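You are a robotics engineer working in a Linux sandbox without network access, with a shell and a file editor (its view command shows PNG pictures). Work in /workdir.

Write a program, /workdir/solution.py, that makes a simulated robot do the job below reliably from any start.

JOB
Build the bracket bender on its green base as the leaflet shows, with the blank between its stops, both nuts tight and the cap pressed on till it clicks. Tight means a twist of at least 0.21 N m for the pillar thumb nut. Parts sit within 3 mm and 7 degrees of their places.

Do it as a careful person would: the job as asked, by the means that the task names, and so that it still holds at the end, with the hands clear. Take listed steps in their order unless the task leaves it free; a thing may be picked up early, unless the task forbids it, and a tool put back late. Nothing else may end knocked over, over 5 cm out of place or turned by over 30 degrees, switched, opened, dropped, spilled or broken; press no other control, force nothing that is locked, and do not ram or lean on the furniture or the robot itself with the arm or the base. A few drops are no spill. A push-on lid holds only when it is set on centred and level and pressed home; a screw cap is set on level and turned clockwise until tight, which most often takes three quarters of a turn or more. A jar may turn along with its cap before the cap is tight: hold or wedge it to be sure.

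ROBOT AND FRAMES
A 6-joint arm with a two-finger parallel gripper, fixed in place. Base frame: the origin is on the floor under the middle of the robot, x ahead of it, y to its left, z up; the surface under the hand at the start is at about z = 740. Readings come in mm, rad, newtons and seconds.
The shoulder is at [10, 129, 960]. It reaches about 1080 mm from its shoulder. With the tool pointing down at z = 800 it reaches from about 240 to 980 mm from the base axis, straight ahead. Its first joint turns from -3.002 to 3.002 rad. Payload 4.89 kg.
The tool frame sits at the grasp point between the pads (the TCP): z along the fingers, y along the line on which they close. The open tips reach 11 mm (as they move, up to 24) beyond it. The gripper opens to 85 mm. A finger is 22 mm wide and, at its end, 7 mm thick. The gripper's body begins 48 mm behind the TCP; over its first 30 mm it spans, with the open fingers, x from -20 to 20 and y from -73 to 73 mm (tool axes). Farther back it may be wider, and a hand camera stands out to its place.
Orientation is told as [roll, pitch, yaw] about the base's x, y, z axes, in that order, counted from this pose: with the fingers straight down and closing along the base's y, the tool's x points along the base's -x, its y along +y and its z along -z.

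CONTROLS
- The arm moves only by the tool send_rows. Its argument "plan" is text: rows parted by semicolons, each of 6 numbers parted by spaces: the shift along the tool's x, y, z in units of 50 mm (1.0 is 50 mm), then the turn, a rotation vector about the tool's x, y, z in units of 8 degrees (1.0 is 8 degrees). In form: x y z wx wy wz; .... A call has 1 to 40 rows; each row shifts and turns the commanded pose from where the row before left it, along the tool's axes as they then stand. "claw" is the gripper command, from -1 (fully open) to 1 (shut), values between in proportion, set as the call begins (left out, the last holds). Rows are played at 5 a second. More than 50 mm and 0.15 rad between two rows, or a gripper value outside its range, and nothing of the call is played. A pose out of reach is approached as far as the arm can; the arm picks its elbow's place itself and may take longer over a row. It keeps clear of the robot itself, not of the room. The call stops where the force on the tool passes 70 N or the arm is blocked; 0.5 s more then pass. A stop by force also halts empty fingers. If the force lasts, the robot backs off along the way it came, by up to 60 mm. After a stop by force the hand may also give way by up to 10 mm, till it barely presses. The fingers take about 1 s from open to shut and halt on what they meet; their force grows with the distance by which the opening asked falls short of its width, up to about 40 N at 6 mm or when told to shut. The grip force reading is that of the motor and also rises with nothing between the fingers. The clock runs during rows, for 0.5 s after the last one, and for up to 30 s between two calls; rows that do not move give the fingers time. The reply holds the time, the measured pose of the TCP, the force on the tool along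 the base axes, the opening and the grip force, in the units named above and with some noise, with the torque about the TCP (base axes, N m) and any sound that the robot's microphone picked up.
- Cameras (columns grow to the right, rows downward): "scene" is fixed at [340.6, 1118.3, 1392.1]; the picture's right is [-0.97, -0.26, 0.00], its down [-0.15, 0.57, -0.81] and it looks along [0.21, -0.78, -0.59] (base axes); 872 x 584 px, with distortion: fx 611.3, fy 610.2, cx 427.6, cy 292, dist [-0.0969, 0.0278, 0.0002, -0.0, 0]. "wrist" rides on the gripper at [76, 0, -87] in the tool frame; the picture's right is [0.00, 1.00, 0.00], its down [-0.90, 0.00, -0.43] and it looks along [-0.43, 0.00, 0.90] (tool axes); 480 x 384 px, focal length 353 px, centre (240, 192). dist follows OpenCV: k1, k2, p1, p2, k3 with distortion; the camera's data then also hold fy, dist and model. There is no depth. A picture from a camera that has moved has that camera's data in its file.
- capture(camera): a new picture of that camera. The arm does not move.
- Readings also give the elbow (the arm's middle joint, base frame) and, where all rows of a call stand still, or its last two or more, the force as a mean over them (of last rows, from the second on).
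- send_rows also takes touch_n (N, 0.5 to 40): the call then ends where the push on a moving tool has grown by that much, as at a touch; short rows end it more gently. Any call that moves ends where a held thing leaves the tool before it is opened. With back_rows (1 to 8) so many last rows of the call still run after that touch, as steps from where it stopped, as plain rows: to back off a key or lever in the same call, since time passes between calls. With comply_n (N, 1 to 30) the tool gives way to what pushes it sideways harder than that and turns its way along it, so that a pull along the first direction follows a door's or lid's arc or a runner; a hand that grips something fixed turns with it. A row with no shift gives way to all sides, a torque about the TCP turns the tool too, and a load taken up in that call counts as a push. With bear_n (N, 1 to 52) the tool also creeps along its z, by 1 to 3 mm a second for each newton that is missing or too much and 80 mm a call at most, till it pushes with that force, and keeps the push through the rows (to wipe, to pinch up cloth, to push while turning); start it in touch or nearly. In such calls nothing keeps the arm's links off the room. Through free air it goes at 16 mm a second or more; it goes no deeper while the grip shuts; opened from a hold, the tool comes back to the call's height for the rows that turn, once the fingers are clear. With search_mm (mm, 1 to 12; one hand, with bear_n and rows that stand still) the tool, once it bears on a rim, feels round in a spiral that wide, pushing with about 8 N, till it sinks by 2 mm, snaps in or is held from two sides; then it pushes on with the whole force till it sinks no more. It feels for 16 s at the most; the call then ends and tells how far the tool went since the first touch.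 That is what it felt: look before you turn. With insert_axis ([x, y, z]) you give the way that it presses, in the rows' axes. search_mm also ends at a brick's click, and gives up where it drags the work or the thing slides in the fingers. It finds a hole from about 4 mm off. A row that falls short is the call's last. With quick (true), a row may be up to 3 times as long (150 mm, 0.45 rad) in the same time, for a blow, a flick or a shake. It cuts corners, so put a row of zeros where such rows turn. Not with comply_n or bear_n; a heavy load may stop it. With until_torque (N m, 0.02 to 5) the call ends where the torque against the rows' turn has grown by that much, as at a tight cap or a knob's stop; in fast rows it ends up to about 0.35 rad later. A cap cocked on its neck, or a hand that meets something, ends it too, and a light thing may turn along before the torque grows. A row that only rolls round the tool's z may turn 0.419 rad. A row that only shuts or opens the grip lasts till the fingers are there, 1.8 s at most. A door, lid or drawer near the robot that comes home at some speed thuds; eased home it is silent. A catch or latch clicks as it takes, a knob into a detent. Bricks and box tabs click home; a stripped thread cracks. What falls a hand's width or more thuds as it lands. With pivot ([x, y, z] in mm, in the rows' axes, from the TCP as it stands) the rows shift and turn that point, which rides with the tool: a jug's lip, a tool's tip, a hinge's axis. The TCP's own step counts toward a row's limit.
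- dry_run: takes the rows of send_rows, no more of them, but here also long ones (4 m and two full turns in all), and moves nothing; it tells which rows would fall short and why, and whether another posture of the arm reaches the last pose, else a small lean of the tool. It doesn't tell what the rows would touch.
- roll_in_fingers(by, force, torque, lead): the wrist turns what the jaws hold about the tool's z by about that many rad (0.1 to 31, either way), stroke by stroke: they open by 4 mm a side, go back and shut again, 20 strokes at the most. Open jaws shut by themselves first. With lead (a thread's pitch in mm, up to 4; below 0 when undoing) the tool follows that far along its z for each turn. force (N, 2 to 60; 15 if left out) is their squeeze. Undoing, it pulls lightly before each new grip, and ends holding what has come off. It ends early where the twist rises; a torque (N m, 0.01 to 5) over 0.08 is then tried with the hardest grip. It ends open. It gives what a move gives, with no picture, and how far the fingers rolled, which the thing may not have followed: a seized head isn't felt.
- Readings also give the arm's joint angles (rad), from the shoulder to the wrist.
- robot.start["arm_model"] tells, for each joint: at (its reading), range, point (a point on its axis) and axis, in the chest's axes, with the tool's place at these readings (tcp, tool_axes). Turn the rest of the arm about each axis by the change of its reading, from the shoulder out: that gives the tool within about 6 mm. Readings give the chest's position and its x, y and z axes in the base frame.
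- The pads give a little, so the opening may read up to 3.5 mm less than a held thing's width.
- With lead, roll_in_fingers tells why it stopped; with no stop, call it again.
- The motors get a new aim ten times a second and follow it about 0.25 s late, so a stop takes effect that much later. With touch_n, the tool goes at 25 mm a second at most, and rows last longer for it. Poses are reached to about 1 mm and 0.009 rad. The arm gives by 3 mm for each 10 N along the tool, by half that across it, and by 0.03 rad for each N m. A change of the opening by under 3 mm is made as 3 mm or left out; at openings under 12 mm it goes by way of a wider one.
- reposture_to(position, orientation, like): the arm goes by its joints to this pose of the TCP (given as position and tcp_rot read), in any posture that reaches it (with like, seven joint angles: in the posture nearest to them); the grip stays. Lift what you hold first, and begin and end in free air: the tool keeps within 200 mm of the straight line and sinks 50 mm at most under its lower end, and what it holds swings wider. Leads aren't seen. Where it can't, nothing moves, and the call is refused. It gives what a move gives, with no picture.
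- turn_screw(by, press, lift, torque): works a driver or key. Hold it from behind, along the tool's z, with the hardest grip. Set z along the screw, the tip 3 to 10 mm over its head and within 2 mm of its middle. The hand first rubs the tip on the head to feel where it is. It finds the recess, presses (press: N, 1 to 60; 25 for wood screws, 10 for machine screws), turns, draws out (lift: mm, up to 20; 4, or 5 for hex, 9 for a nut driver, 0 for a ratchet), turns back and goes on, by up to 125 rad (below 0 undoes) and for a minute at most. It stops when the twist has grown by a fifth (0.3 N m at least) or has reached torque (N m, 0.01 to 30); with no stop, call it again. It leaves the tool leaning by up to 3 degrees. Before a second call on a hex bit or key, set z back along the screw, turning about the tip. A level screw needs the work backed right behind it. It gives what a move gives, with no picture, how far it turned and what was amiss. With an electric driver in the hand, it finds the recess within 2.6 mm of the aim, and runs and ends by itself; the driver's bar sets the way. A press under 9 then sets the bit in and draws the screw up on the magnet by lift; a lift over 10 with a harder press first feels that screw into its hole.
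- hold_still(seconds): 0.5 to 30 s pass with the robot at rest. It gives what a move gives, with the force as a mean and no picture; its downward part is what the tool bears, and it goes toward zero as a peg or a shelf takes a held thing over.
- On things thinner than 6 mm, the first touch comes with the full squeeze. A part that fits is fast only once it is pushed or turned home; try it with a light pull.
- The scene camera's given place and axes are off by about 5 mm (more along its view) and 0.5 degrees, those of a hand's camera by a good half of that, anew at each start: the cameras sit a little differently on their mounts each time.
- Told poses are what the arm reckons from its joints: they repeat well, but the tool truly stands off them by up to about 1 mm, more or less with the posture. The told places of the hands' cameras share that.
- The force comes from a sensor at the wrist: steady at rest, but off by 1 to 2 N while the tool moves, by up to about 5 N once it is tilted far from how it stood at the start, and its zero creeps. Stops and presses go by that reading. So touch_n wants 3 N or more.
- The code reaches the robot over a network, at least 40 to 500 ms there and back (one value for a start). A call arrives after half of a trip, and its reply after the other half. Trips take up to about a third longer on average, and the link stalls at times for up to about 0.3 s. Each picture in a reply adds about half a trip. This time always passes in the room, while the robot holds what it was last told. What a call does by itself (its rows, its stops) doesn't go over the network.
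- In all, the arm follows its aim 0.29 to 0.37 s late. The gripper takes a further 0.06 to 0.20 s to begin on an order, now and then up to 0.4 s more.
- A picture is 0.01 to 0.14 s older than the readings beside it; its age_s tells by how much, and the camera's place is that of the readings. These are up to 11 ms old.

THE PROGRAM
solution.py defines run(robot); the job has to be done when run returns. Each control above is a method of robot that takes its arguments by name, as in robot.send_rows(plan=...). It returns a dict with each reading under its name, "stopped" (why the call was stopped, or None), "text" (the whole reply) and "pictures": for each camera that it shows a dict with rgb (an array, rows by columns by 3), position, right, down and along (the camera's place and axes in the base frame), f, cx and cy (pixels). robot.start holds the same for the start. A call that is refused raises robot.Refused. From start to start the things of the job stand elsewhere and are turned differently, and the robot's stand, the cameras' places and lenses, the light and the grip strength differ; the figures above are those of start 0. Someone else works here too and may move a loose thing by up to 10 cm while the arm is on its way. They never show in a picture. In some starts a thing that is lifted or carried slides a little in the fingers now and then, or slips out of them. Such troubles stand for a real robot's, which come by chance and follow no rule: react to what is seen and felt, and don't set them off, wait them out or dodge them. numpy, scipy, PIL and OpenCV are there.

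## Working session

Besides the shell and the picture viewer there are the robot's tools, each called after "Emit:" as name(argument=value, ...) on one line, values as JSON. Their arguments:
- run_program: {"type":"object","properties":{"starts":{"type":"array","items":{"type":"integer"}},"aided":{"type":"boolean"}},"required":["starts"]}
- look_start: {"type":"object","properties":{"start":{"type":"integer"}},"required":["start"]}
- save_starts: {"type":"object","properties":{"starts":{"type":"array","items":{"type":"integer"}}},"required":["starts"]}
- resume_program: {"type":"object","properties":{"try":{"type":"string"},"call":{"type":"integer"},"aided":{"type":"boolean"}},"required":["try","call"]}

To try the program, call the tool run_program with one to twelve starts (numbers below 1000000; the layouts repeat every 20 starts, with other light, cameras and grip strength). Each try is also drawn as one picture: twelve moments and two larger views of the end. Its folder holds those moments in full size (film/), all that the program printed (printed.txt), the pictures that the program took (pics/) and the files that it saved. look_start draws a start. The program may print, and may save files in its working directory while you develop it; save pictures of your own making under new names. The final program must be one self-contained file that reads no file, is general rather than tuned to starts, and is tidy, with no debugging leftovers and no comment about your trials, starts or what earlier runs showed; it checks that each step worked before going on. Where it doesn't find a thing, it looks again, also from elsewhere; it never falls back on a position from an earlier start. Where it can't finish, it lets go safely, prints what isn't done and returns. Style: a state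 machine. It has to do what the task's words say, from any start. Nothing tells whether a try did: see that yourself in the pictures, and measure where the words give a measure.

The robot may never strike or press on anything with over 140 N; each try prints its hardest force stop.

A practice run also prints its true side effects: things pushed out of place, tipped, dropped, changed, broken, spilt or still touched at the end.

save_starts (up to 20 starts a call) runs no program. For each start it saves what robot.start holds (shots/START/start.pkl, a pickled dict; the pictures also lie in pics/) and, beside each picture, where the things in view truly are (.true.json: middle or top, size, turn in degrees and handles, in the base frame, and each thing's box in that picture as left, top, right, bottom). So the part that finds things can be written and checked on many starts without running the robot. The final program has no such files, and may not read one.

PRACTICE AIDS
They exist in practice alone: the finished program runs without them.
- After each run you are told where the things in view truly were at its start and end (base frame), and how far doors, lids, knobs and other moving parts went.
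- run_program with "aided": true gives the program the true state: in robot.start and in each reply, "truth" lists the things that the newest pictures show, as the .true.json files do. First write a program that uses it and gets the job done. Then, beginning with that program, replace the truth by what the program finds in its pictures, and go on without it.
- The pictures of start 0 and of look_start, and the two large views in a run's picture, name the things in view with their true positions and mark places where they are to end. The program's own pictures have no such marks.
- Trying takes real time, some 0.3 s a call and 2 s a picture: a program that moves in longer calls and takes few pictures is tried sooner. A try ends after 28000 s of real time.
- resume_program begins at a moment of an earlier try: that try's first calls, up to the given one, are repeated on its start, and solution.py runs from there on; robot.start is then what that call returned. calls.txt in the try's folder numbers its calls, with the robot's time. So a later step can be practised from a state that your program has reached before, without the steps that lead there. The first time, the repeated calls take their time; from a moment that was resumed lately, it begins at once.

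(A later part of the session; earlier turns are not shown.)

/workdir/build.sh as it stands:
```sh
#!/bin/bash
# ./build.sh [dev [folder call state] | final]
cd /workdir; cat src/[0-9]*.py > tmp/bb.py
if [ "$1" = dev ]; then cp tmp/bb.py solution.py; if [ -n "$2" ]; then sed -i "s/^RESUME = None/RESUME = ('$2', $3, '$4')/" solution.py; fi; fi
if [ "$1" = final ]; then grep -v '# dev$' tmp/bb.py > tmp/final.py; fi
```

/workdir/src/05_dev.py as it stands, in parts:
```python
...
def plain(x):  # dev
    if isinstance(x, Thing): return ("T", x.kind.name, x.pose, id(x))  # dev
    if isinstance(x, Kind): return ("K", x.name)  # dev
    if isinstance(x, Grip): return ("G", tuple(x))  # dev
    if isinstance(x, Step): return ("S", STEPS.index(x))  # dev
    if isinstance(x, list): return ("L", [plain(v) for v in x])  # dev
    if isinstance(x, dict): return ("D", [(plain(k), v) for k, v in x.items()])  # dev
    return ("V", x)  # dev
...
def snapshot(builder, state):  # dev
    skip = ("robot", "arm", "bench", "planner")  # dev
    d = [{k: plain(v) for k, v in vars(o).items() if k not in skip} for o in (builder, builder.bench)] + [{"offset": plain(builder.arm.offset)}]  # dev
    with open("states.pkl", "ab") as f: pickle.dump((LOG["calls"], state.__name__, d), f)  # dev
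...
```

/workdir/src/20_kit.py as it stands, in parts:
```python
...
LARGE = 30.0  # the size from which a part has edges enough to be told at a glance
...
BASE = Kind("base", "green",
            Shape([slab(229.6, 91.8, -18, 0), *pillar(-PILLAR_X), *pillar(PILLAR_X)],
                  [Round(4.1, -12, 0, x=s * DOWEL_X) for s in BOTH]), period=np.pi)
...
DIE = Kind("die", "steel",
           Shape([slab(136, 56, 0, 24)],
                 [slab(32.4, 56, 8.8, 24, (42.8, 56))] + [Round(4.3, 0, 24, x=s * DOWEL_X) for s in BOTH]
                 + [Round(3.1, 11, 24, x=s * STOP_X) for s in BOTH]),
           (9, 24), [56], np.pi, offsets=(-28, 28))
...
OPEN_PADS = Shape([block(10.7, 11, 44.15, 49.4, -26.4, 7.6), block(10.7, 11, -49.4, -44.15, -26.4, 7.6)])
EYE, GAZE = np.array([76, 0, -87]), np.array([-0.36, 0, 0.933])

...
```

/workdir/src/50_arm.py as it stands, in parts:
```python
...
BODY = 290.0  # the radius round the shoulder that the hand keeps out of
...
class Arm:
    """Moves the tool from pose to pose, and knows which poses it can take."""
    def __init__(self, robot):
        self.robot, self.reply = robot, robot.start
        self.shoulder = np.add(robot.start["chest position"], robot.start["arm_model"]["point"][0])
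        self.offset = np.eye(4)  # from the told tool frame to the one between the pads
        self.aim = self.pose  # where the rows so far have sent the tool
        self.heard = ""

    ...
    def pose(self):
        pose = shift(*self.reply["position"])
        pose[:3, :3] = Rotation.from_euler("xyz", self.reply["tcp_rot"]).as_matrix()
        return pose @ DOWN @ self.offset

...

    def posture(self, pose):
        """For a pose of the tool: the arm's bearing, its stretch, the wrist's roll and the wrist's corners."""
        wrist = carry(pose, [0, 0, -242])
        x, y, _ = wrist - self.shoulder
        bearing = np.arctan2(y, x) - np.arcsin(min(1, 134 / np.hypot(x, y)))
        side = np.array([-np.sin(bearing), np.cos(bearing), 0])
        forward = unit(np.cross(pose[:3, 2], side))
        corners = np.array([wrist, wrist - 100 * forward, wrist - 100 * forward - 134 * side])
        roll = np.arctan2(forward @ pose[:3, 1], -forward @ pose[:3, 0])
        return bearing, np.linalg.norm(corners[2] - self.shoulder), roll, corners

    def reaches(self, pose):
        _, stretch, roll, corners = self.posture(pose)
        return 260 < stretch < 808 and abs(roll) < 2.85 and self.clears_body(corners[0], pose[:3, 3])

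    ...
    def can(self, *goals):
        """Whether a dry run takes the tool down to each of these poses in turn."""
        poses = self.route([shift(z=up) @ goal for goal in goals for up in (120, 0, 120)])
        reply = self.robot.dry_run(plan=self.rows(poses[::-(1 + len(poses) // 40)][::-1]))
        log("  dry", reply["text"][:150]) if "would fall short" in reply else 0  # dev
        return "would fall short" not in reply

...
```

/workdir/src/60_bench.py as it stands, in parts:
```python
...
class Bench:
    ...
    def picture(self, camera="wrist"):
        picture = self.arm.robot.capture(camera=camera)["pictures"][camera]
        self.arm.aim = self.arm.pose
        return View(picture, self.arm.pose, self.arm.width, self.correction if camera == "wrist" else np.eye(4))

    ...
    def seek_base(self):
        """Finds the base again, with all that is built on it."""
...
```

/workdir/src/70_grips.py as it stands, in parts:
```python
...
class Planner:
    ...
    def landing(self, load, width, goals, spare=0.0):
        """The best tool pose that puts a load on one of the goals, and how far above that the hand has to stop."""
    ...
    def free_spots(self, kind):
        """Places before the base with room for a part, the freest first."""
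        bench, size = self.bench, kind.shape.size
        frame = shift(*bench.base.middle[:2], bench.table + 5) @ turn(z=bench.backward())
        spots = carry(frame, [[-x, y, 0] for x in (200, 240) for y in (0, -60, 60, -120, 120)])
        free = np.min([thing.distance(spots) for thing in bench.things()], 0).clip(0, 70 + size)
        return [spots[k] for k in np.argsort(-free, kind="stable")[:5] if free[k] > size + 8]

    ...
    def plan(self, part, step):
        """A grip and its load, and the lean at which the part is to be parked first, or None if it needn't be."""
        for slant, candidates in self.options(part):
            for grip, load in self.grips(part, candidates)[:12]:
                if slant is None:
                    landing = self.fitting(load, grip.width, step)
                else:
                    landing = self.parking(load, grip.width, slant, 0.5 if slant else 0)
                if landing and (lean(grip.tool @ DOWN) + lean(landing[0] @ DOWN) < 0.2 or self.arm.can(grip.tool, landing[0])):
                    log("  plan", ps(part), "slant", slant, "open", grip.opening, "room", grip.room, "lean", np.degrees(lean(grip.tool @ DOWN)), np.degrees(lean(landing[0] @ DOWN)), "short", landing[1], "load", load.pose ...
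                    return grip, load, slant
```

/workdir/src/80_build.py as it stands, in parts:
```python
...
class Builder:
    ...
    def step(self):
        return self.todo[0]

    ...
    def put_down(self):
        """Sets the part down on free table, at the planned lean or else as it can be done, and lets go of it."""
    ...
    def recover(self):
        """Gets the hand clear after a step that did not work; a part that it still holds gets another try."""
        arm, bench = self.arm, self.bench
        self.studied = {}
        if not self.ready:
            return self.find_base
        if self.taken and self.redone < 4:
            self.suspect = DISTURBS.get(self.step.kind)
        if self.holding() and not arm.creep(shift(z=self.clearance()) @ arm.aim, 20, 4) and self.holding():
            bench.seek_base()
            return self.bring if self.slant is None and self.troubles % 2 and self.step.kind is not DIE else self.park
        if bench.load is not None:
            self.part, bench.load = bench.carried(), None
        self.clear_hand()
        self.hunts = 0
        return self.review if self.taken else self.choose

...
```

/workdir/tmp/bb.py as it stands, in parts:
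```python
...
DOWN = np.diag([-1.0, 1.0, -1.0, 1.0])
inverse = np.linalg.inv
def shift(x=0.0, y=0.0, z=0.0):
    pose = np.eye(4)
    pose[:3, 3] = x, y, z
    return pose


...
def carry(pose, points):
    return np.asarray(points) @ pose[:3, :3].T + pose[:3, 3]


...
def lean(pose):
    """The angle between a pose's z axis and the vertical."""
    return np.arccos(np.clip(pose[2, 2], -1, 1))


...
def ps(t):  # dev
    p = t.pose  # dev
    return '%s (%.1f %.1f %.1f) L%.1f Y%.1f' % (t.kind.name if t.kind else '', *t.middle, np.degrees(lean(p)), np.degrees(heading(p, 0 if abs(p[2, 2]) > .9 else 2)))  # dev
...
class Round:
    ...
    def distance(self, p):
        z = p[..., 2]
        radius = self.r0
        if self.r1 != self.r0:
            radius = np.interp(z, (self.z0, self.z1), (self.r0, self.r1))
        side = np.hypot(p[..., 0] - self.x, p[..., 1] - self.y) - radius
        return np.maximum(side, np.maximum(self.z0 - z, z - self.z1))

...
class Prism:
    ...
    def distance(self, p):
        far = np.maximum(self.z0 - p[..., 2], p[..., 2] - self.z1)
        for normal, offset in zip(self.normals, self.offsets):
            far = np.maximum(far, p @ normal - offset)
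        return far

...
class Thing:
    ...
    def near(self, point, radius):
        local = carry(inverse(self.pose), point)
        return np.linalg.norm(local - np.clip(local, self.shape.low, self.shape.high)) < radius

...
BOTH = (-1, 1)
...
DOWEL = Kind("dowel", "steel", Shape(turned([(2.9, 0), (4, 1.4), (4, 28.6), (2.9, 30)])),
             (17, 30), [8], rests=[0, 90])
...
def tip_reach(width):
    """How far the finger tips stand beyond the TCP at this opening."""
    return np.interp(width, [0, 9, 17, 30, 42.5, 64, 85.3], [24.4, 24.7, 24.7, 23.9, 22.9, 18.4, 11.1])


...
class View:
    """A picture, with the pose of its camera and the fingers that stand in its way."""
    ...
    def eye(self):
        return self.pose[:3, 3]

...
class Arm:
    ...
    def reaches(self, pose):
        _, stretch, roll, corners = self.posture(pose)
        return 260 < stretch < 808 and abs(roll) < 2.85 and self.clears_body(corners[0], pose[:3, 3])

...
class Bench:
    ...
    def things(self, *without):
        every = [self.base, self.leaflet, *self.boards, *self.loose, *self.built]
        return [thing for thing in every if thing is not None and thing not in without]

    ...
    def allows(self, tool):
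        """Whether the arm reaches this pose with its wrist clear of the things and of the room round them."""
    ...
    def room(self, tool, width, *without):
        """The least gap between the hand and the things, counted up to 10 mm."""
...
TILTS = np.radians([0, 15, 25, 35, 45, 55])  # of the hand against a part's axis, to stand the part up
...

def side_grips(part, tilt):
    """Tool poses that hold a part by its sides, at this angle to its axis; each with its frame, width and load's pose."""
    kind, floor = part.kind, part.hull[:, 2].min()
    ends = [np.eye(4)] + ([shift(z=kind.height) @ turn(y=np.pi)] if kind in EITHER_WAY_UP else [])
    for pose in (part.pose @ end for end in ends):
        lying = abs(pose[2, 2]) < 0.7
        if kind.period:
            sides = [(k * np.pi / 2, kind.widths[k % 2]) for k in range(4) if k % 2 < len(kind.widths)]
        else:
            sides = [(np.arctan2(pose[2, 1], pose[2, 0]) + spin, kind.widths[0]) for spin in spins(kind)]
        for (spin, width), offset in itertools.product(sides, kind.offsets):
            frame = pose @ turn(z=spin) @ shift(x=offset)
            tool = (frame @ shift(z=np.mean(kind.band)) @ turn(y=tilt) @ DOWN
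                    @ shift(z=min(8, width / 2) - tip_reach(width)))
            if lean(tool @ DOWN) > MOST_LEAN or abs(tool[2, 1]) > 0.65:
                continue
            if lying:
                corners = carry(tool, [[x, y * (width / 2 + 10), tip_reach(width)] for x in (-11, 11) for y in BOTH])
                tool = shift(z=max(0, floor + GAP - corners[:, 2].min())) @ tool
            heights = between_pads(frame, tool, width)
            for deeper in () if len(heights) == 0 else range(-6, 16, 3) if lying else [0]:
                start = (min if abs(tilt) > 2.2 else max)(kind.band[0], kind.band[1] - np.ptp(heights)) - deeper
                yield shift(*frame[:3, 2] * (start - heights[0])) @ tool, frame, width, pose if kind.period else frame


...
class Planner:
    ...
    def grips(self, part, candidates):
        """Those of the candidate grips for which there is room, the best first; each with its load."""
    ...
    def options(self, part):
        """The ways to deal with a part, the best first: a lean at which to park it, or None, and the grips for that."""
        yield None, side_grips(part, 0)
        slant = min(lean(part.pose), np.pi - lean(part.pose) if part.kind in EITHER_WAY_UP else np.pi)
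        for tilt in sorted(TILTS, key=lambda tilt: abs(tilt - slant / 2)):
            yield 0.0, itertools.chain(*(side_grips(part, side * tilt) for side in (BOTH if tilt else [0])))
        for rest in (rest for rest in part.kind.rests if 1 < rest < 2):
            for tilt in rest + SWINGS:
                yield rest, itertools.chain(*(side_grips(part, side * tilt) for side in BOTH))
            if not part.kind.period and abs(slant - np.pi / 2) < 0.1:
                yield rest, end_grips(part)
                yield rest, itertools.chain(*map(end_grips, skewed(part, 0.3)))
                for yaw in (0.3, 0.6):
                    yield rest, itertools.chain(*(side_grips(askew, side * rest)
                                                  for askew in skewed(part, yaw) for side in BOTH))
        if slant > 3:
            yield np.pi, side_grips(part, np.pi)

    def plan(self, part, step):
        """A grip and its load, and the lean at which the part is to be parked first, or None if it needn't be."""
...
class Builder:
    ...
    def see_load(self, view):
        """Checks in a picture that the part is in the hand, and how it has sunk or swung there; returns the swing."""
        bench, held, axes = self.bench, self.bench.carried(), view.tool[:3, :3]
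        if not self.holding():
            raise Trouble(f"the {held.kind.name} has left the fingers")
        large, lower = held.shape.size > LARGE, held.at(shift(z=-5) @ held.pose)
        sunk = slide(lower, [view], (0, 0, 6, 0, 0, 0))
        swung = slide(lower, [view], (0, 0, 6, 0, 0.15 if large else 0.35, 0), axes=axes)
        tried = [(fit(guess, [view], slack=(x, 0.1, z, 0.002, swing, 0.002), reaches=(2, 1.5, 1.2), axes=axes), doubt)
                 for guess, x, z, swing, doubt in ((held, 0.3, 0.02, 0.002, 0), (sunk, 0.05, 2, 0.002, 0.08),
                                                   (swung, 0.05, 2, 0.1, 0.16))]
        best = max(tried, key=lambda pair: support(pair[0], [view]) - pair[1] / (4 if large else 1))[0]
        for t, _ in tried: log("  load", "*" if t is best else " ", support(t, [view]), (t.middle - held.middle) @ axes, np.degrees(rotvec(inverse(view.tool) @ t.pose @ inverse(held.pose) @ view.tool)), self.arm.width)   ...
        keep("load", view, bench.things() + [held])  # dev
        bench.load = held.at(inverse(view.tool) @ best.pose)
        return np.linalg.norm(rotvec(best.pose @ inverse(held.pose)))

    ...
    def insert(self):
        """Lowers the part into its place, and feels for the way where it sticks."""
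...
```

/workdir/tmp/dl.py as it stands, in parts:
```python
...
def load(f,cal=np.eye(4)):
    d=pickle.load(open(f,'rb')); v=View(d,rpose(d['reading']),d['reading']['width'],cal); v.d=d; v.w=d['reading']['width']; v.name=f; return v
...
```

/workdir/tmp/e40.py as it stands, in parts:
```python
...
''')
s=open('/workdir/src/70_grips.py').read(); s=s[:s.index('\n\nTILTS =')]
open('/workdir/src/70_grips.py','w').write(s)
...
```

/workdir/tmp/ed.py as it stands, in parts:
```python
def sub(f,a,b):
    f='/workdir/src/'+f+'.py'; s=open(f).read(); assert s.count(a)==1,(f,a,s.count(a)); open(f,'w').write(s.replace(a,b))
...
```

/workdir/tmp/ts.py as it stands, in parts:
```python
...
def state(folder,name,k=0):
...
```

```bash
cd /workdir
cat tmp/ed.py; cat > tmp/e1.py <<'E'
from ed import *
sub('50_arm.py','''        self.offset = np.eye(4)  # from the told tool frame to the one between the pads
''','''        self.offset = np.eye(4)  # from the told tool frame to the one between the pads
        self.bias = np.zeros(3)  # from the told places of the tool to those that the hand camera tells
''')
sub('50_arm.py','''        pose = shift(*self.reply["position"])
''','''        pose = shift(*self.reply["position"] + self.bias)
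''')
sub('50_arm.py','''    def posture(self, pose):''','''    def anchor(self, eye):
        """Goes on from where the hand camera's told place puts the tool."""
        self.bias = self.bias + eye - carry(self.pose @ inverse(self.offset), EYE)
        self.aim = self.pose

    def posture(self, pose):''')
sub('50_arm.py','return 260 < stretch < 808','return 160 < stretch < 808')
sub('60_bench.py','''        self.arm.aim = self.arm.pose
        return View(''','''        if camera == "wrist":
            self.arm.anchor(picture["position"])
        return View(''')
sub('20_kit.py','np.array([76, 0, -87])','np.array([76.3, 0, -86.7])')
sub('05_dev.py','{"offset": plain(builder.arm.offset)}','{"offset": plain(builder.arm.offset), "bias": plain(builder.arm.bias)}')
sub('70_grips.py','''        spots = carry(frame, [[-x, y, 0] for x in (200, 240) for y in (0, -60, 60, -120, 120)])
''','''        spots = carry(frame, [[-x, y, 0] for x in (200, 240, 165) for y in (0, -60, 60, -120, 120)])
        spots = spots[np.linalg.norm((spots - self.arm.shoulder)[:, :2], axis=1) > BODY + 55]
''')
sub('70_grips.py','''if landing and (lean(grip.tool @ DOWN) + lean(landing[0] @ DOWN) < 0.2 or self.arm.can(grip.tool, landing[0])):''','''if landing and self.arm.can(grip.tool, landing[0]):''')
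sub('80_build.py','''            bench.seek_base()
            return self.bring if self.slant is None and self.troubles % 2 and self.step.kind is not DIE else self.park
''','''            if self.slant is None and self.troubles % 2 and bench.load.shape.size < LARGE:
                bench.seek_base()
                return self.bring
            self.put_down()
            return self.review
''')
E
cd tmp; python e1.py; cd ..; ./build.sh; cat tmp/t61.py tmp/t40.py; grep -n -E "dowel|TROUBLE" runs/019_start97/log.txt | head -40 | cut -c1-170
```

```text
def sub(f,a,b):
    f='/workdir/src/'+f+'.py'; s=open(f).read(); assert s.count(a)==1,(f,a,s.count(a)); open(f,'w').write(s.replace(a,b))
def func(f,name,new):
    """replace a def/class (any indent) by name"""
    import re
    f='/workdir/src/'+f+'.py'; L=open(f).read().split('\n')
    idx=[i for i,l in enumerate(L) if re.match(r'\s*(def|class) %s\b'%name,l)]; assert len(idx)==1,(f,name,idx)
    i=idx[0]; ind=len(L[i])-len(L[i].lstrip()); j=i+1
    while j<len(L) and (not L[j].strip() or len(L[j])-len(L[j].lstrip())>ind): j+=1
    while not L[j-1].strip(): j-=1
    open(f,'w').write('\n'.join(L[:i]+(new.strip('\n').split('\n') if new.strip() else [])+L[j:]))
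from ts import *
def last(folder,name='aim'):
    f=open('/workdir/runs/%s/states.pkl'%folder,'rb'); k=0
    while True:
        try: n,s,d=pickle.load(f)
        except EOFError: break
        k+=s==name
    return state(folder,name,k-1)
if __name__=='__main__':
  for f in sys.argv[1:]:
    b=last(f); part=b.part; P=b.planner; print(ps(part))
    C=list(side_grips(part,0)); print([(round(b.arm.posture(c[0])[1]),round(b.arm.posture(c[0])[2],1),b.bench.allows(c[0])) for c in C[::max(1,len(C)//4)]])
    G=P.grips(part,C); print(len(G),[P.fitting(l,g.width,b.step) is not None for g,l in G[:12]])
from ts import *
folder=sys.argv[1]; k=int(sys.argv[2]); kind=KN[sys.argv[3]]
b=state(folder,'choose',k); be=b.bench; P=b.planner
for part in [t for t in be.loose if t.kind is kind and lean(t.pose)>.1]:
  print(ps(part))
  for tilt in np.radians([60,75,90,105,120]):
    out=[]
    for tool,frame,width,pose in side_grips(part,tilt):
        if abs(tool[2,1])>.1: continue
        pts,wanted=hand_points(round(width+5)); W=carry(tool,pts)
        worst=min(((t.distance(W)-wanted).min(),t.kind.name,pts[(t.distance(W)-wanted).argmin()].round().tolist()) for t in be.things(part))
        out.append('%s%s%.1f %s%s'%('' if be.allows(tool) else 'X','' if holds(kind,frame,tool,width) else 'h',*worst))
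    print(round(np.degrees(tilt)),out[::2])
1:FIND_BASE t=0 cpu=0 call=0 dowel -40.00
2:FIND_BOARDS t=4 cpu=1 call=4 dowel -40.00
5:FIND_LEAFLET t=12 cpu=1 call=8 dowel -40.00
7:ADJUST_CAMERA t=17 cpu=2 call=10 dowel -40.00
11:FIND_PARTS t=46 cpu=2 call=24 dowel -40.00
30:  doubtful [(0.55, 'dowel (723.0 725.4 754.7) L0.0 Y-0.0'), (0.54, 'dowel (722.3 725.4 755.2) L0.0 Y-0.0'), (0.54, 'dowel (591.5 529.0 764.5) L0.0 Y-0.2'), (0.53, 'sto
31: close look at dowel (723.0 725.4 754.7) L0.0 Y-0.0
34:  polish dowel (721.9 724.3 755.4) L0.0 Y-8.4 0.72 -> dowel (721.8 724.2 755.5) L0.9 Y-8.4 0.75
35:  found dowel (721.9 724.3 755.4) L0.0 Y-8.4 0.67
36:  doubtful [(0.67, 'dowel (721.9 724.3 755.4) L0.0 Y-8.4'), (0.26, 'dowel (686.1 730.7 753.4) L90.0 Y-12.3'), (0.19, 'dowel (665.8 735.6 755.2) L0.0 Y0.0'), (0.16, 'do
37: close look at dowel (591.5 529.0 764.5) L0.0 Y-0.2
40:  polish dowel (590.7 528.7 764.3) L0.0 Y-10.0 0.64 -> dowel (590.7 528.7 764.3) L0.2 Y-10.0 0.65
41:  found dowel (590.7 528.7 764.3) L0.0 Y-10.0 0.60
73:CHOOSE t=140 cpu=32 call=66 dowel -40.00
74:  plan dowel (590.7 528.7 764.3) L0.0 Y-10.0 slant None open 22 room 12.00 lean 0.00 0.12 short 0.00 load [ 0.   -0.   41.67]
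75:AIM t=140 cpu=32 call=66 dowel -40.00
76:  aim dowel (590.8 528.7 764.3) L0.0 Y-10.0 0.69 (0.10 0.03 0.00 | 0.0 -0.0 0.0)
78:TAKE t=155 cpu=32 call=68 dowel -40.00
82:BRING t=165 cpu=32 call=72 dowel -40.00
88:INSERT t=169 cpu=32 call=74 dowel -40.00
91:RELEASE t=176 cpu=32 call=77 dowel -40.00
92:CHECK t=178 cpu=32 call=79 dowel -40.00
94:  check dowel 0.60 (0.20 -0.01 0.10 | -0.0 0.0 -0.0) off 0.20 raised 0.60 (0.17 -0.26 0.18 | -0.7 0.1 -0.0) 0.23
96:CHOOSE t=180 cpu=32 call=81 dowel 40.00
97:TROUBLE there is no room to grip the dowel
98:RECOVER t=180 cpu=33 call=81 dowel 40.00
99:CHOOSE t=182 cpu=33 call=82 dowel 40.00
100:HUNT t=182 cpu=33 call=82 dowel 40.00
108:  doubtful [(0.54, 'dowel (721.9 725.1 755.2) L0.0 Y0.1'), (0.37, 'dowel (771.2 547.4 744.4) L90.0 Y86.8'), (0.33, 'dowel (771.1 547.4 744.5) L90.0 Y-88.5'), (0.31, '
109: close look at dowel (721.9 725.1 755.2) L0.0 Y0.1
112:  polish dowel (722.0 724.6 755.4) L0.0 Y0.2 0.68 -> dowel (721.6 724.6 755.3) L1.7 Y0.2 0.70
113:  found dowel (722.0 724.6 755.4) L0.0 Y0.2 0.64
114:CHOOSE t=213 cpu=36 call=99 dowel 40.00
115:STUDY t=213 cpu=36 call=99 dowel 40.00
116:   rival dowel (721.9 724.5 755.4) L0.0 Y0.2 0.69
117:   rival dowel (721.9 724.5 755.4) L0.0 Y9.8 0.69
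118:  polish dowel (721.9 724.5 755.4) L0.0 Y9.8 0.68 -> dowel (721.5 724.3 755.5) L1.9 Y9.8 0.71
119:  study dowel (721.9 724.5 755.4) L0.0 Y9.8 0.68
122:CHOOSE t=225 cpu=36 call=105 dowel 40.00
123:TROUBLE there is no room to grip the dowelTraceback (most recent call last):
  File "/workdir/tmp/e1.py", line 2, in <module>
    sub('50_arm.py','''        self.offset = np.eye(4)  # from the told tool frame to the one between the pads
    ~~~^^^^^^^^^^^^^^^^^^^^^^^^^^^^^^^^^^^^^^^^^^^^^^^^^^^^^^^^^^^^^^^^^^^^^^^^^^^^^^^^^^^^^^^^^^^^^^^^^^^^^^^
    ''','''        self.offset = np.eye(4)  # from the told tool frame to the one between the pads
    ^^^^^^^^^^^^^^^^^^^^^^^^^^^^^^^^^^^^^^^^^^^^^^^^^^^^^^^^^^^^^^^^^^^^^^^^^^^^^^^^^^^^^^^^^^^^^^
            self.bias = np.zeros(3)  # from the told places of the tool to those that the hand camera tells
            ^^^^^^^^^^^^^^^^^^^^^^^^^^^^^^^^^^^^^^^^^^^^^^^^^^^^^^^^^^^^^^^^^^^^^^^^^^^^^^^^^^^^^^^^^^^^^^^
    ''')
    ^^^^
  File "/workdir/tmp/ed.py", line 2, in sub
    f='/workdir/src/'+f+'.py'; s=open(f).read(); assert s.count(a)==1,(f,a,s.count(a)); open(f,'w').write(s.replace(a,b))
                                 ~~~~^^^
FileNotFoundError: [Errno 2] No such file or directory: '/workdir/src/50_arm.py.py'
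```

```bash
cd /workdir/tmp; sed -i "s/\.py',/',/" e1.py; python e1.py; cd ..; ./build.sh; cd tmp; cat > t68.py <<'E'
from ts import *
b=state('019_start97','choose',1); P=b.planner; be=b.bench
part=[t for t in be.loose if t.kind is DOWEL][0]; print(ps(part),b.arm.shoulder,np.linalg.norm((part.middle-b.arm.shoulder)[:2]))
for tilt in np.radians([0,15,25,35,45,-15,-25,-35,-45]):
    C=list(side_grips(part,tilt)); A=[c for c in C if b.arm.reaches(c[0])]; B=[c for c in A if be.allows(c[0])]; G=P.grips(part,C)
    print(round(np.degrees(tilt)),len(C),'stretch',round(min(b.arm.posture(c[0])[1] for c in C)),len(A),len(B),len(G),[round(be.room(c[0],13,part),1) for c in B])
print([ (t.kind.name,round(t.distance(part.hull).min(),1)) for t in be.things(part) if t.near(part.middle,100)])
E
python t68.py; python vv.py 019_start97 2 2 13 14
```

```text
dowel (721.9 724.3 755.4) lean 0.0 yaw -8.4 [ 60.    0.1 959.9] 981.1235837260156
0 24 stretch 874 0 0 0 []
15 24 stretch 807 0 0 0 []
25 24 stretch 769 5 5 0 [np.float64(-3.8), np.float64(-4.0), np.float64(-4.0), np.float64(-3.3), np.float64(-3.8)]
35 24 stretch 738 6 4 0 [np.float64(-3.9), np.float64(-3.2), np.float64(-3.8), np.float64(-3.9)]
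45 24 stretch 717 5 2 0 [np.float64(-3.7), np.float64(-3.7)]
-15 24 stretch 807 1 1 0 [np.float64(-3.8)]
-25 24 stretch 769 7 7 0 [np.float64(-3.3), np.float64(-3.8), np.float64(-3.8), np.float64(-4.0), np.float64(-3.8), np.float64(-4.0), np.float64(-4.0)]
-35 24 stretch 738 8 6 0 [np.float64(-3.2), np.float64(-6.2), np.float64(-4.6), np.float64(-3.7), np.float64(-3.6), np.float64(-3.9)]
-45 24 stretch 717 8 4 0 [np.float64(-3.7), np.float64(-9.2), np.float64(-7.9), np.float64(-4.0)]
[('die board', np.float64(5.9)), ('die', np.float64(53.1)), ('spring', np.float64(99.1))]
```

View /workdir/tmp/a.png

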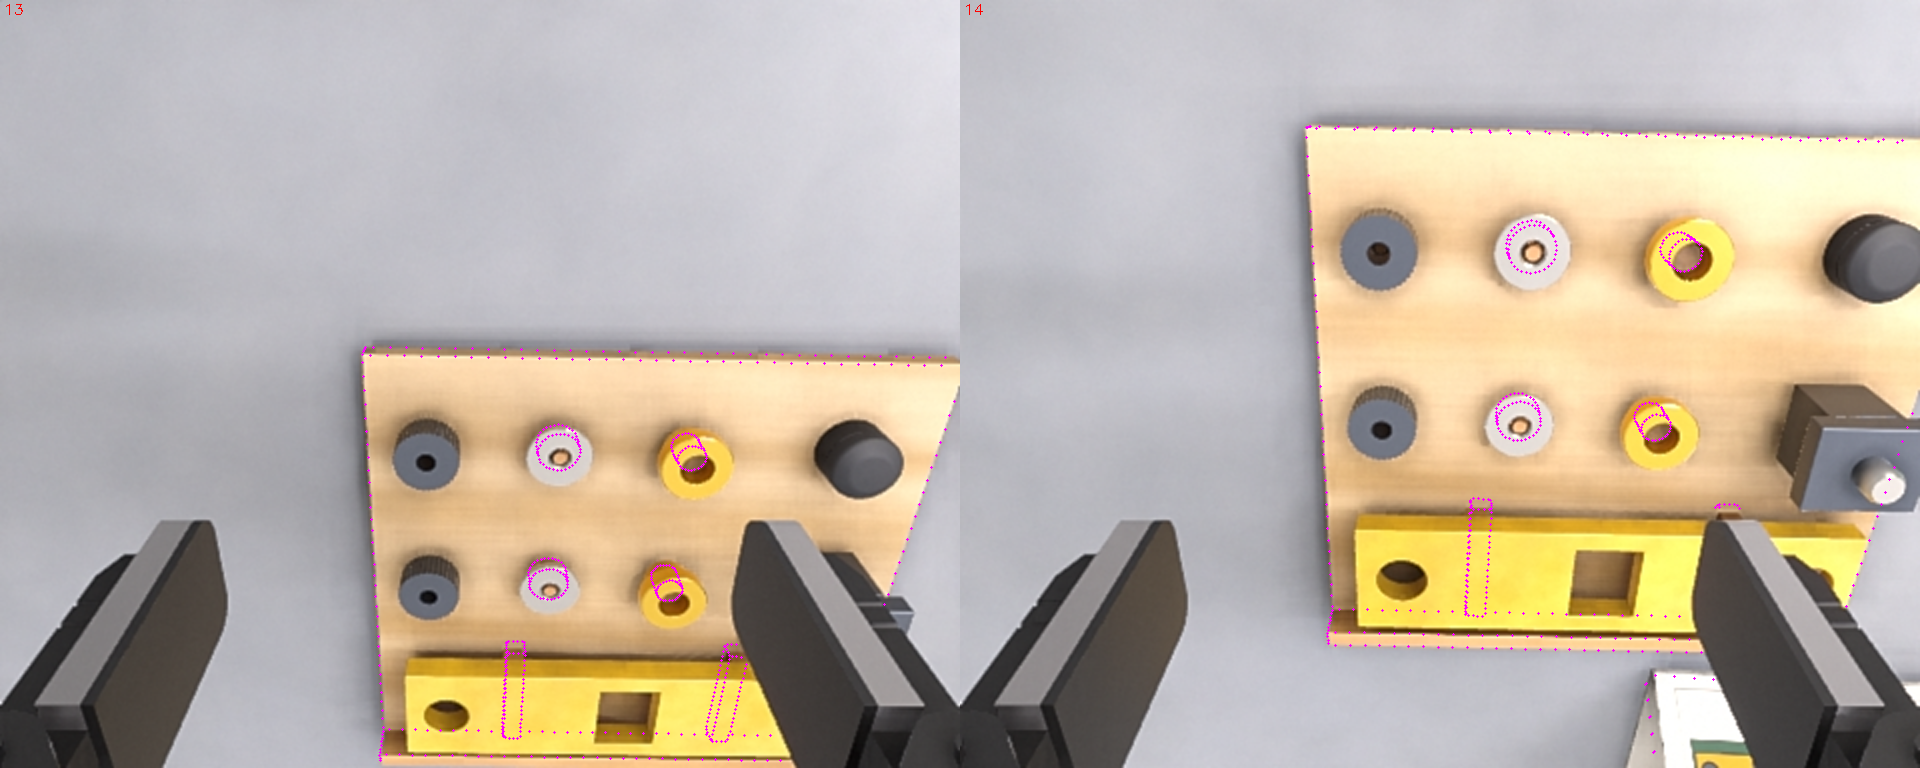

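```bash
cd /workdir/tmp; cat > e2.py <<'E'
from ed import *
sub('70_grips','def side_grips(part, tilt):','def side_grips(part, tilt, aside=0.0):')
sub('70_grips','''                    @ shift(z=min(8, width / 2) - tip_reach(width)))''','''                    @ shift(aside, 0, min(8, width / 2) - tip_reach(width)))''')
sub('70_grips','''        for tilt in sorted(TILTS, key=lambda tilt: abs(tilt - slant / 2)):
            yield 0.0, itertools.chain(*(side_grips(part, side * tilt) for side in (BOTH if tilt else [0])))
''','''        for aside, tilt in itertools.product((0, -7, 7), sorted(TILTS, key=lambda tilt: abs(tilt - slant / 2))):
            yield 0.0, itertools.chain(*(side_grips(part, side * tilt, aside) for side in (BOTH if tilt else [0])))
''')
E
python e2.py; cd ..; ./build.sh; cd tmp; cat >> t68.py <<'E'
t0=time.time(); print(P.plan(part,b.step) is not None,time.time()-t0)
E
python t68.py | tail -2; cat t56.py
```

```text
  plan dowel (721.9 724.3 755.4) L0.0 Y-8.4 slant 0.00 open 17 room 4.25 lean 25.00 25.00 short 0.00 load [15.981  0.    39.926]
True 0.8532710075378418
# planner coverage for dropped parts: t56.py n kind...
from ts import *
bb.log=lambda *a:None
def st(folder,kind):
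    f=open('/workdir/runs/%s/states.pkl'%folder,'rb'); out=None
    while True:
        try: n,s,d=pickle.load(f)
        except EOFError: break
        if s=='bring' and STEPS[d[0]['todo'][1][0][1]].kind is kind: out=d
    r=R(); r.start=pickle.load(open('/workdir/runs/%s/first.pkl'%folder,'rb')); b=Builder(r); memo={}
    for o,dd in zip((b,b.bench,b.arm),out):
        for a,v in dd.items(): setattr(o,a,unplain(v,memo))
    b.arm.can=lambda *a:True; b.bench.load=None
    return b
def samples(kind,n,seed=0):
    rng=np.random.default_rng(seed); B=[st(f,kind) for f in ('018_start71','018_start75','018_start79','018_start66')]; out=[]
    while len(out)<n:
        b=B[len(out)%4]; be=b.bench; a=b.part.middle; z=carry(b.planner.places(b.step)[0],[0,0,0])
        p=a+(z-a)*rng.uniform(0,1)+rng.normal(0,30,3)
        slant=rng.choice(kind.rests) if kind not in (DOWEL,STOP,SPRING) else np.pi/2
        for floor in sorted(be.floors(p,30)):
            t=next(laid(kind,slant,floor,[rng.integers(2)*np.pi*0])); t=t.at(shift(*p[:2])@turn(z=rng.uniform(0,6.28))@t.pose)
            near=[o for o in be.things() if o.near(t.middle,t.shape.size+5)]
            gap=min([o.distance(t.hull).min() for o in near]+[9])
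            below=np.append(t.middle[:2],floor-2)
            if gap>-0.6 and be.may_rest(t) and (below[2]<be.table or any(o.distance(below)<0 for o in near)): out.append((b,t)); break
    return out
if __name__=='__main__':
  for name in sys.argv[2:]:
    kind=KN[name.replace('_',' ')]; t0=time.time(); res=collections.Counter(); bad=[]
    for b,t in samples(kind,int(sys.argv[1])):
        b.bench.loose.append(t); p=b.planner.plan(t,b.step); b.bench.loose.remove(t)
        res['none' if p is None else 'direct' if p[2] is None else 'up' if p[2]==0 else 'lay']+=1
        if p is None: bad.append('(%d %d %d L%d)'%(*carry(inverse(b.bench.base.pose),t.middle),np.degrees(lean(t.pose))))
    print(name,dict(res),'%.0fs'%(time.time()-t0),' '.join(bad),flush=True)
```

```bash
cd /workdir/runs; grep -n -B8 -A12 "cap is not where" 019_start72/log.txt | cut -c1-200; echo; grep -n -B7 -A3 "does not come up" 019_start83/log.txt | cut -c1-200; echo;  grep -n -B9 -A3 "did not shut" 019_start85/log.txt | cut -c1-200
```

```text
574-  study cap (509.3 37.5 755.2) L20.9 Y-2.8 0.63
575-  [v087 study]
576-  [v088 study]
577-CHOOSE t=1311 cpu=52 call=422 cap 0
578-  plan cap (509.3 37.5 755.2) L20.9 Y-2.8 slant None open 43.60 room 10.96 lean 20.85 0.18 short 0.00 load [-0.   -0.   27.67]
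579-AIM t=1311 cpu=53 call=423 cap 0
580-  aim cap (508.8 37.3 755.2) L20.9 Y-2.6 0.16 (-0.49 -0.27 -0.08 | 0.0 -0.0 0.1)
581-  [v089 aim]
582:TROUBLE the cap is not where it was
583-RECOVER t=1318 cpu=53 call=426 cap 0
584-CHOOSE t=1319 cpu=53 call=427 cap 0
585-HUNT t=1319 cpu=53 call=427 cap 0
586-  [v090 scan]
587-  [v091 scan]
588-  [v092 scan]
589-  [v093 scan]
590-  [v094 scan]
591-  [v095 scan]
592-  found cap (462.5 80.7 751.2) L0.0 Y1.1 0.75
593-CHOOSE t=1340 cpu=57 call=440 cap 0
594-STUDY t=1340 cpu=57 call=440 cap 0

381-  plan bush (572.2 -229.6 758.2) L0.0 Y-91.7 slant None open 44 room 12.00 lean 0.00 0.17 short 0.00 load [ 0.   -0.   36.65]
382-AIM t=658 cpu=43 call=285 bush 90.00
383-  aim bush (572.8 -229.9 758.2) L0.0 Y-91.7 0.54 (0.28 0.67 -0.00 | -0.0 -0.0 0.0)
384-  [v063 aim]
385-TAKE t=663 cpu=43 call=287 bush 90.00
386-  at (-0.19 0.78 0.34 | -0.1 0.1 0.1) 44.00
387-  shut 29.90 40.40 [-0.1, -0.5, 0.3]
388:TROUBLE the bush does not come up
389-RECOVER t=672 cpu=43 call=291 bush 90.00
390-REVIEW t=674 cpu=43 call=292 bush 90.00
391-  seek base 0.73 (-0.95 0.11 0.01 | 0.0 0.0 -0.0)

480-  [v110 study]
481-CHOOSE t=924 cpu=75 call=401 bush 90.00
482-  plan bush (685.1 -178.5 758.2) L0.0 Y139.2 slant None open 44 room 12.00 lean 0.00 0.11 short 0.00 load [-0.   0.  36.9]
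483-AIM t=924 cpu=75 call=401 bush 90.00
484-  aim bush (685.1 -178.4 758.2) L0.0 Y139.2 0.56 (0.06 -0.02 -0.00 | 0.0 0.0 -0.0)
485-  [v111 aim]
486-TAKE t=931 cpu=75 call=404 bush 90.00
487-  at (-0.03 0.12 0.91 | -0.3 0.0 0.2) 44.40
488-  shut 0.00 29.30 [-0.2, 0.8, -0.2]
489:TROUBLE the fingers did not shut on the bush
490-RECOVER t=940 cpu=75 call=407 bush 90.00
491-CHOOSE t=941 cpu=75 call=408 bush 90.00
492-HUNT t=941 cpu=75 call=408 bush 90.00
```

```bash
cd /workdir/runs; sed -n 545,576p 019_start72/log.txt | cut -c1-160; echo ....; sed -n 594,625p 019_start72/log.txt | cut -c1-160;  echo; grep -A1 -E "^(290|291) " 019_start83/replies.txt | cut -c1-420; sed -n 391,410p 019_start83/log.txt | cut -c1-140; echo; sed -n 492,506p 019_start85/log.txt | cut -c1-160; grep -A1 -E "^(405|406|407) " 019_start85/replies.txt | cut -c1-330
```

```text
BRING t=1112 cpu=51 call=403 nut 90.00
  load   0.37 [-0.19  0.   -0.  ] [ 0. -0.  0.] 28.00
  load * 0.55 [-0.    0.02 -1.6 ] [-0.    0.01  0.  ] 28.00
  load   0.58 [-0.01  0.01 -1.53] [0.  2.2 0. ] 28.00
  [v085 load]
  stack 0.71 (-0.39 -0.36 0.01 | 0.0 -0.0 -0.2) far 0.70 (-0.70 -0.73 0.00 | -0.0 -0.0 -0.3)
INSERT t=1117 cpu=52 call=405 nut 90.00
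  start False (0.64 -0.47 0.08 | 0.0 0.1 0.3)
  bottom True [-0.9  -0.32  8.72] 0.00 [-5.0, -2.0, 0.4]
SCREW t=1124 cpu=52 call=408 nut 90.00
  roll [599.72 264.9  867.34] 42.00 18.33 None 7
  roll [600.53 265.2  865.63] 42.00 34.03 None 6
  roll [599.27 266.31 865.85] 42.50 38.78 the twist at the wrist rose to the torque asked for 4
TRY_NUT t=1292 cpu=52 call=411 nut 90.00
  try stopped in row 5: the torque grew by the amount asked; the commanded pose is now the measured one 27.20 0.01 [0.0, -0.06, 0.01] (-0.03 0.01 -0.10 | -0.1 0
CHECK t=1298 cpu=52 call=415 nut 90.00
  stack 0.76 (-0.15 -0.14 0.01 | 0.0 -0.0 -0.0) far 0.74 (-0.13 -0.13 0.01 | -0.0 -0.0 -0.7)
  check nut 0.69 (0.02 0.54 -0.24 | -0.0 -0.0 -0.0) off 0.55 raised 0.71 (0.09 0.56 -0.48 | 0.1 -0.3 -0.0) -0.42
  [v086 check]
CHOOSE t=1300 cpu=52 call=417 cap 0
STUDY t=1300 cpu=52 call=417 cap 0
   rival cap (509.3 37.5 755.2) L20.9 Y-2.8 0.63
   rival cap (509.5 37.8 752.7) L10.9 Y98.4 0.59
   rival cap (509.4 37.7 759.3) L0.0 Y98.6 0.42
   rival cap (508.3 40.2 754.8) L90.0 Y91.6 0.44
   rival cap (509.2 37.6 754.8) L90.0 Y-82.1 0.35
   rival cap (509.8 37.2 749.3) L169.2 Y-81.7 0.53
   rival cap (509.3 38.1 758.3) L180.0 Y-81.5 0.39
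  polish cap (509.3 37.5 755.2) L20.9 Y-2.8 0.63 -> cap (509.3 37.6 755.2) L22.3 Y-2.9 0.64
  study cap (509.3 37.5 755.2) L20.9 Y-2.8 0.63
  [v087 study]
  [v088 study]
....
STUDY t=1340 cpu=57 call=440 cap 0
   rival cap (462.7 80.3 750.8) L0.0 Y1.0 0.66
   rival cap (462.8 80.2 750.6) L0.0 Y44.7 0.67
   rival cap (462.4 80.7 754.5) L90.0 Y44.5 0.35
   rival cap (459.6 77.0 754.0) L90.0 Y-145.5 0.41
   rival cap (462.8 80.2 747.4) L180.0 Y-145.2 0.61
  polish cap (462.8 80.2 750.6) L0.0 Y44.7 0.67 -> cap (462.8 80.2 750.8) L1.0 Y44.7 0.68
  study cap (462.8 80.2 750.6) L0.0 Y44.7 0.67
  [v096 study]
  [v097 study]
CHOOSE t=1354 cpu=57 call=445 cap 0
  plan cap (462.8 80.2 750.6) L0.0 Y44.7 slant None open 43.60 room 12.00 lean 0.00 0.18 short 0.00 load [ 0.   -0.   27.67]
AIM t=1354 cpu=57 call=445 cap 0
  aim cap (462.8 80.4 750.6) L0.0 Y44.7 0.70 (0.17 0.10 -0.00 | 0.0 -0.0 0.0)
  [v098 aim]
TAKE t=1360 cpu=57 call=448 cap 0
  at (-0.35 -0.53 0.15 | 0.1 0.2 -0.1) 43.20
  shut 26.50 27.00 [-0.6, 0.2, 0.9]
  lifted 26.50 [-0.2, 0.0, -0.9] [-0.01, -0.06, 0.0]
BRING t=1370 cpu=57 call=452 cap 0
  load * 0.64 [-0.29  0.04 -0.  ] [-0.01 -0.01 -0.  ] 29.50
  load   0.61 [ 0.    0.05 -0.84] [-0.    0.02  0.  ] 29.50
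  load   0.65 [-0.04  0.06 -0.67] [ 0.01  1.02 -0.  ] 29.50
  [v099 load]
  stack 0.72 (0.08 -0.07 -0.04 | -0.0 -0.0 0.2) far 0.71 (0.54 -0.02 -0.05 | -0.0 0.0 0.2)
  guide punch 0.28 (0.01 0.10 -0.00 | -0.0 -0.0 -0.0)
INSERT t=1374 cpu=58 call=454 cap 0
  start False (-0.35 -0.78 0.20 | 0.2 -0.3 -0.1)
  bottom True [-0.04  0.32  2.5 ] 0.00 [0.3, -0.1, 1.4]
RELEASE t=1382 cpu=58 call=457 cap 0
  HEARD snap None
PRESS t=1384 cpu=58 call=459 cap 0

290 send_rows {'plan': 1, 'claw': 1.0}
   time_s: 670.3 | position: [573.9, -228.8, 784.6] | tcp_rot: [0.002, 0.002, -0.559] | ft_force: [-0.1, -0.5, 0.3] | mean force: [-0.07, -0.25, 0.36] | ft_torque: [0.01, 0.0, -0.01] | width: 29.9 | grip_force: 40.4 | joint angles: [-0.66, 0.497, 0.0, 1.974, 2.468, 1.569, -0.101] | elbow: [224.0, -119.0, 1333.9] | joints allow a turn about the tool's z of: [3.142, -2.967] | chest position: [-0.1, 0.0, 960.1] | chest 
291 send_rows {'plan': 7, 'touch_n': 25}
   time_s: 672.3 | position: [573.5, -228.5, 805.4] | tcp_rot: [0.002, 0.002, -0.559] | ft_force: [-0.2, 0.0, -0.5] | ft_torque: [-0.02, -0.03, -0.03] | width: 0.0 | grip_force: 8.6 | joint angles: [-0.66, 0.456, 0.0, 1.963, 2.417, 1.569, -0.101] | elbow: [212.0, -109.0, 1342.1] | joints allow a turn about the tool's z of: [3.142, -2.967] | chest position: [-0.1, 0.0, 960.1] | chest axes: [[1.0, 0.0, 0.0], [0.0, 1.0,
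  seek base 0.73 (-0.95 0.11 0.01 | 0.0 0.0 -0.0)
  [v064 seek]
  check bush 0.20 (0.01 -0.09 -0.05 | 0.0 0.0 -0.0) off 0.09 raised 0.26 (0.20 -0.23 16.84 | -0.9 -1.6 -0.0) 17.31
  [v065 check]
  [v066 check]
CHOOSE t=689 cpu=44 call=299 bush 90.00
HUNT t=689 cpu=44 call=299 bush 90.00
  board punch board (646.1 -244.8 751.9) L0.1 Y-91.0 0.58
  [v067 scan]
  [v068 scan]
  [v069 scan]
  [v070 scan]
  [v071 scan]
  [v072 scan]
  polish bush (571.6 -229.8 758.1) L0.0 Y-91.8 0.69 -> bush (571.4 -229.7 758.0) L2.2 Y-91.9 0.69
  found bush (571.6 -229.8 758.1) L0.0 Y-91.8 0.65
CHOOSE t=710 cpu=45 call=311 bush 90.00
AUDIT t=710 cpu=45 call=311 bush 90.00
  stack 0.63 (0.16 -0.45 0.03 | -0.0 0.0 -0.1) far 0.62 (0.70 -0.84 0.06 | 0.0 0.0 0.0)
  check plate 0.78 (0.21 0.81 0.82 | 0.0 0.0 0.3) off 1.52 raised 0.80 (0.20 0.92 1.03 | 0.4 0.0 0.4) 1.24

HUNT t=941 cpu=75 call=408 bush 90.00
  board punch board (709.0 -193.7 752.5) L0.2 Y-94.7 0.59
  [v112 scan]
  [v113 scan]
  [v114 scan]
  [v115 scan]
  [v116 scan]
  [v117 scan]
  found bush (646.1 -133.1 759.1) L0.0 Y0.3 0.74
CHOOSE t=962 cpu=79 call=421 bush 90.00
STUDY t=962 cpu=79 call=421 bush 90.00
   rival bush (646.2 -133.4 758.2) L0.0 Y0.3 0.83
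   rival bush (646.2 -133.4 758.1) L0.0 Y165.4 0.82
   rival bush (649.1 -134.0 762.0) L66.0 Y174.8 0.46
   rival bush (643.3 -134.5 762.1) L66.0 Y-13.7 0.37
405 send_rows {'plan': 6, 'claw': -0.03529411764705892}
   time_s: 933.7 | position: [687.2, -179.8, 828.7] | tcp_rot: [0.005, 0.0, -0.588] | ft_force: [0.3, 0.7, -0.3] | mean force: [0.3, 0.83, -0.24] | ft_torque: [-0.1, 0.03, 0.01] | width: 44.4 | grip_force: 0.2 | joint angles: [-0.487, 0.578, 0.0, 1.669, 2.246, 1.566, 0.101] | elbow: [269.0, -102.9, 1315.9] | joints allow a turn 
406 send_rows {'plan': 17, 'touch_n': 6}
   time_s: 937.9 | position: [686.8, -179.3, 784.2] | tcp_rot: [0.005, 0.0, -0.588] | ft_force: [-0.4, 1.1, 0.1] | ft_torque: [-0.16, -0.08, 0.01] | width: 44.4 | grip_force: 0.0 | joint angles: [-0.487, 0.648, 0.0, 1.693, 2.34, 1.566, 0.101] | elbow: [289.9, -114.2, 1299.1] | joints allow a turn about the tool's z of: [2.967, -
407 send_rows {'plan': 1, 'claw': 1.0}
   time_s: 939.5 | position: [686.8, -179.3, 784.3] | tcp_rot: [0.005, 0.0, -0.58] | ft_force: [-0.2, 0.8, -0.2] | mean force: [0.0, 0.95, -0.09] | ft_torque: [-0.12, -0.04, 0.01] | width: 0.0 | grip_force: 29.3 | joint angles: [-0.487, 0.648, 0.0, 1.693, 2.34, 1.566, 0.093] | elbow: [289.9, -114.2, 1299.1] | joints allow a turn
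```

```bash
cd /workdir; python - <<'E'
import sys; sys.path.insert(0,'tmp')
from ed import *
sub('80_build','(swung, 0.05, 2, 0.1, 0.16))]','(swung, 0.5 if large else 0.05, 2, 0.1, 0.16))]')
sub('80_build','reaches=(2, 1.5, 1.2), axes=axes), doubt)','reaches=(3, 2, 1.5, 1.2), axes=axes), doubt)')
E
./build.sh dev; python tmp/lint.py
```

```text
(no output)
```

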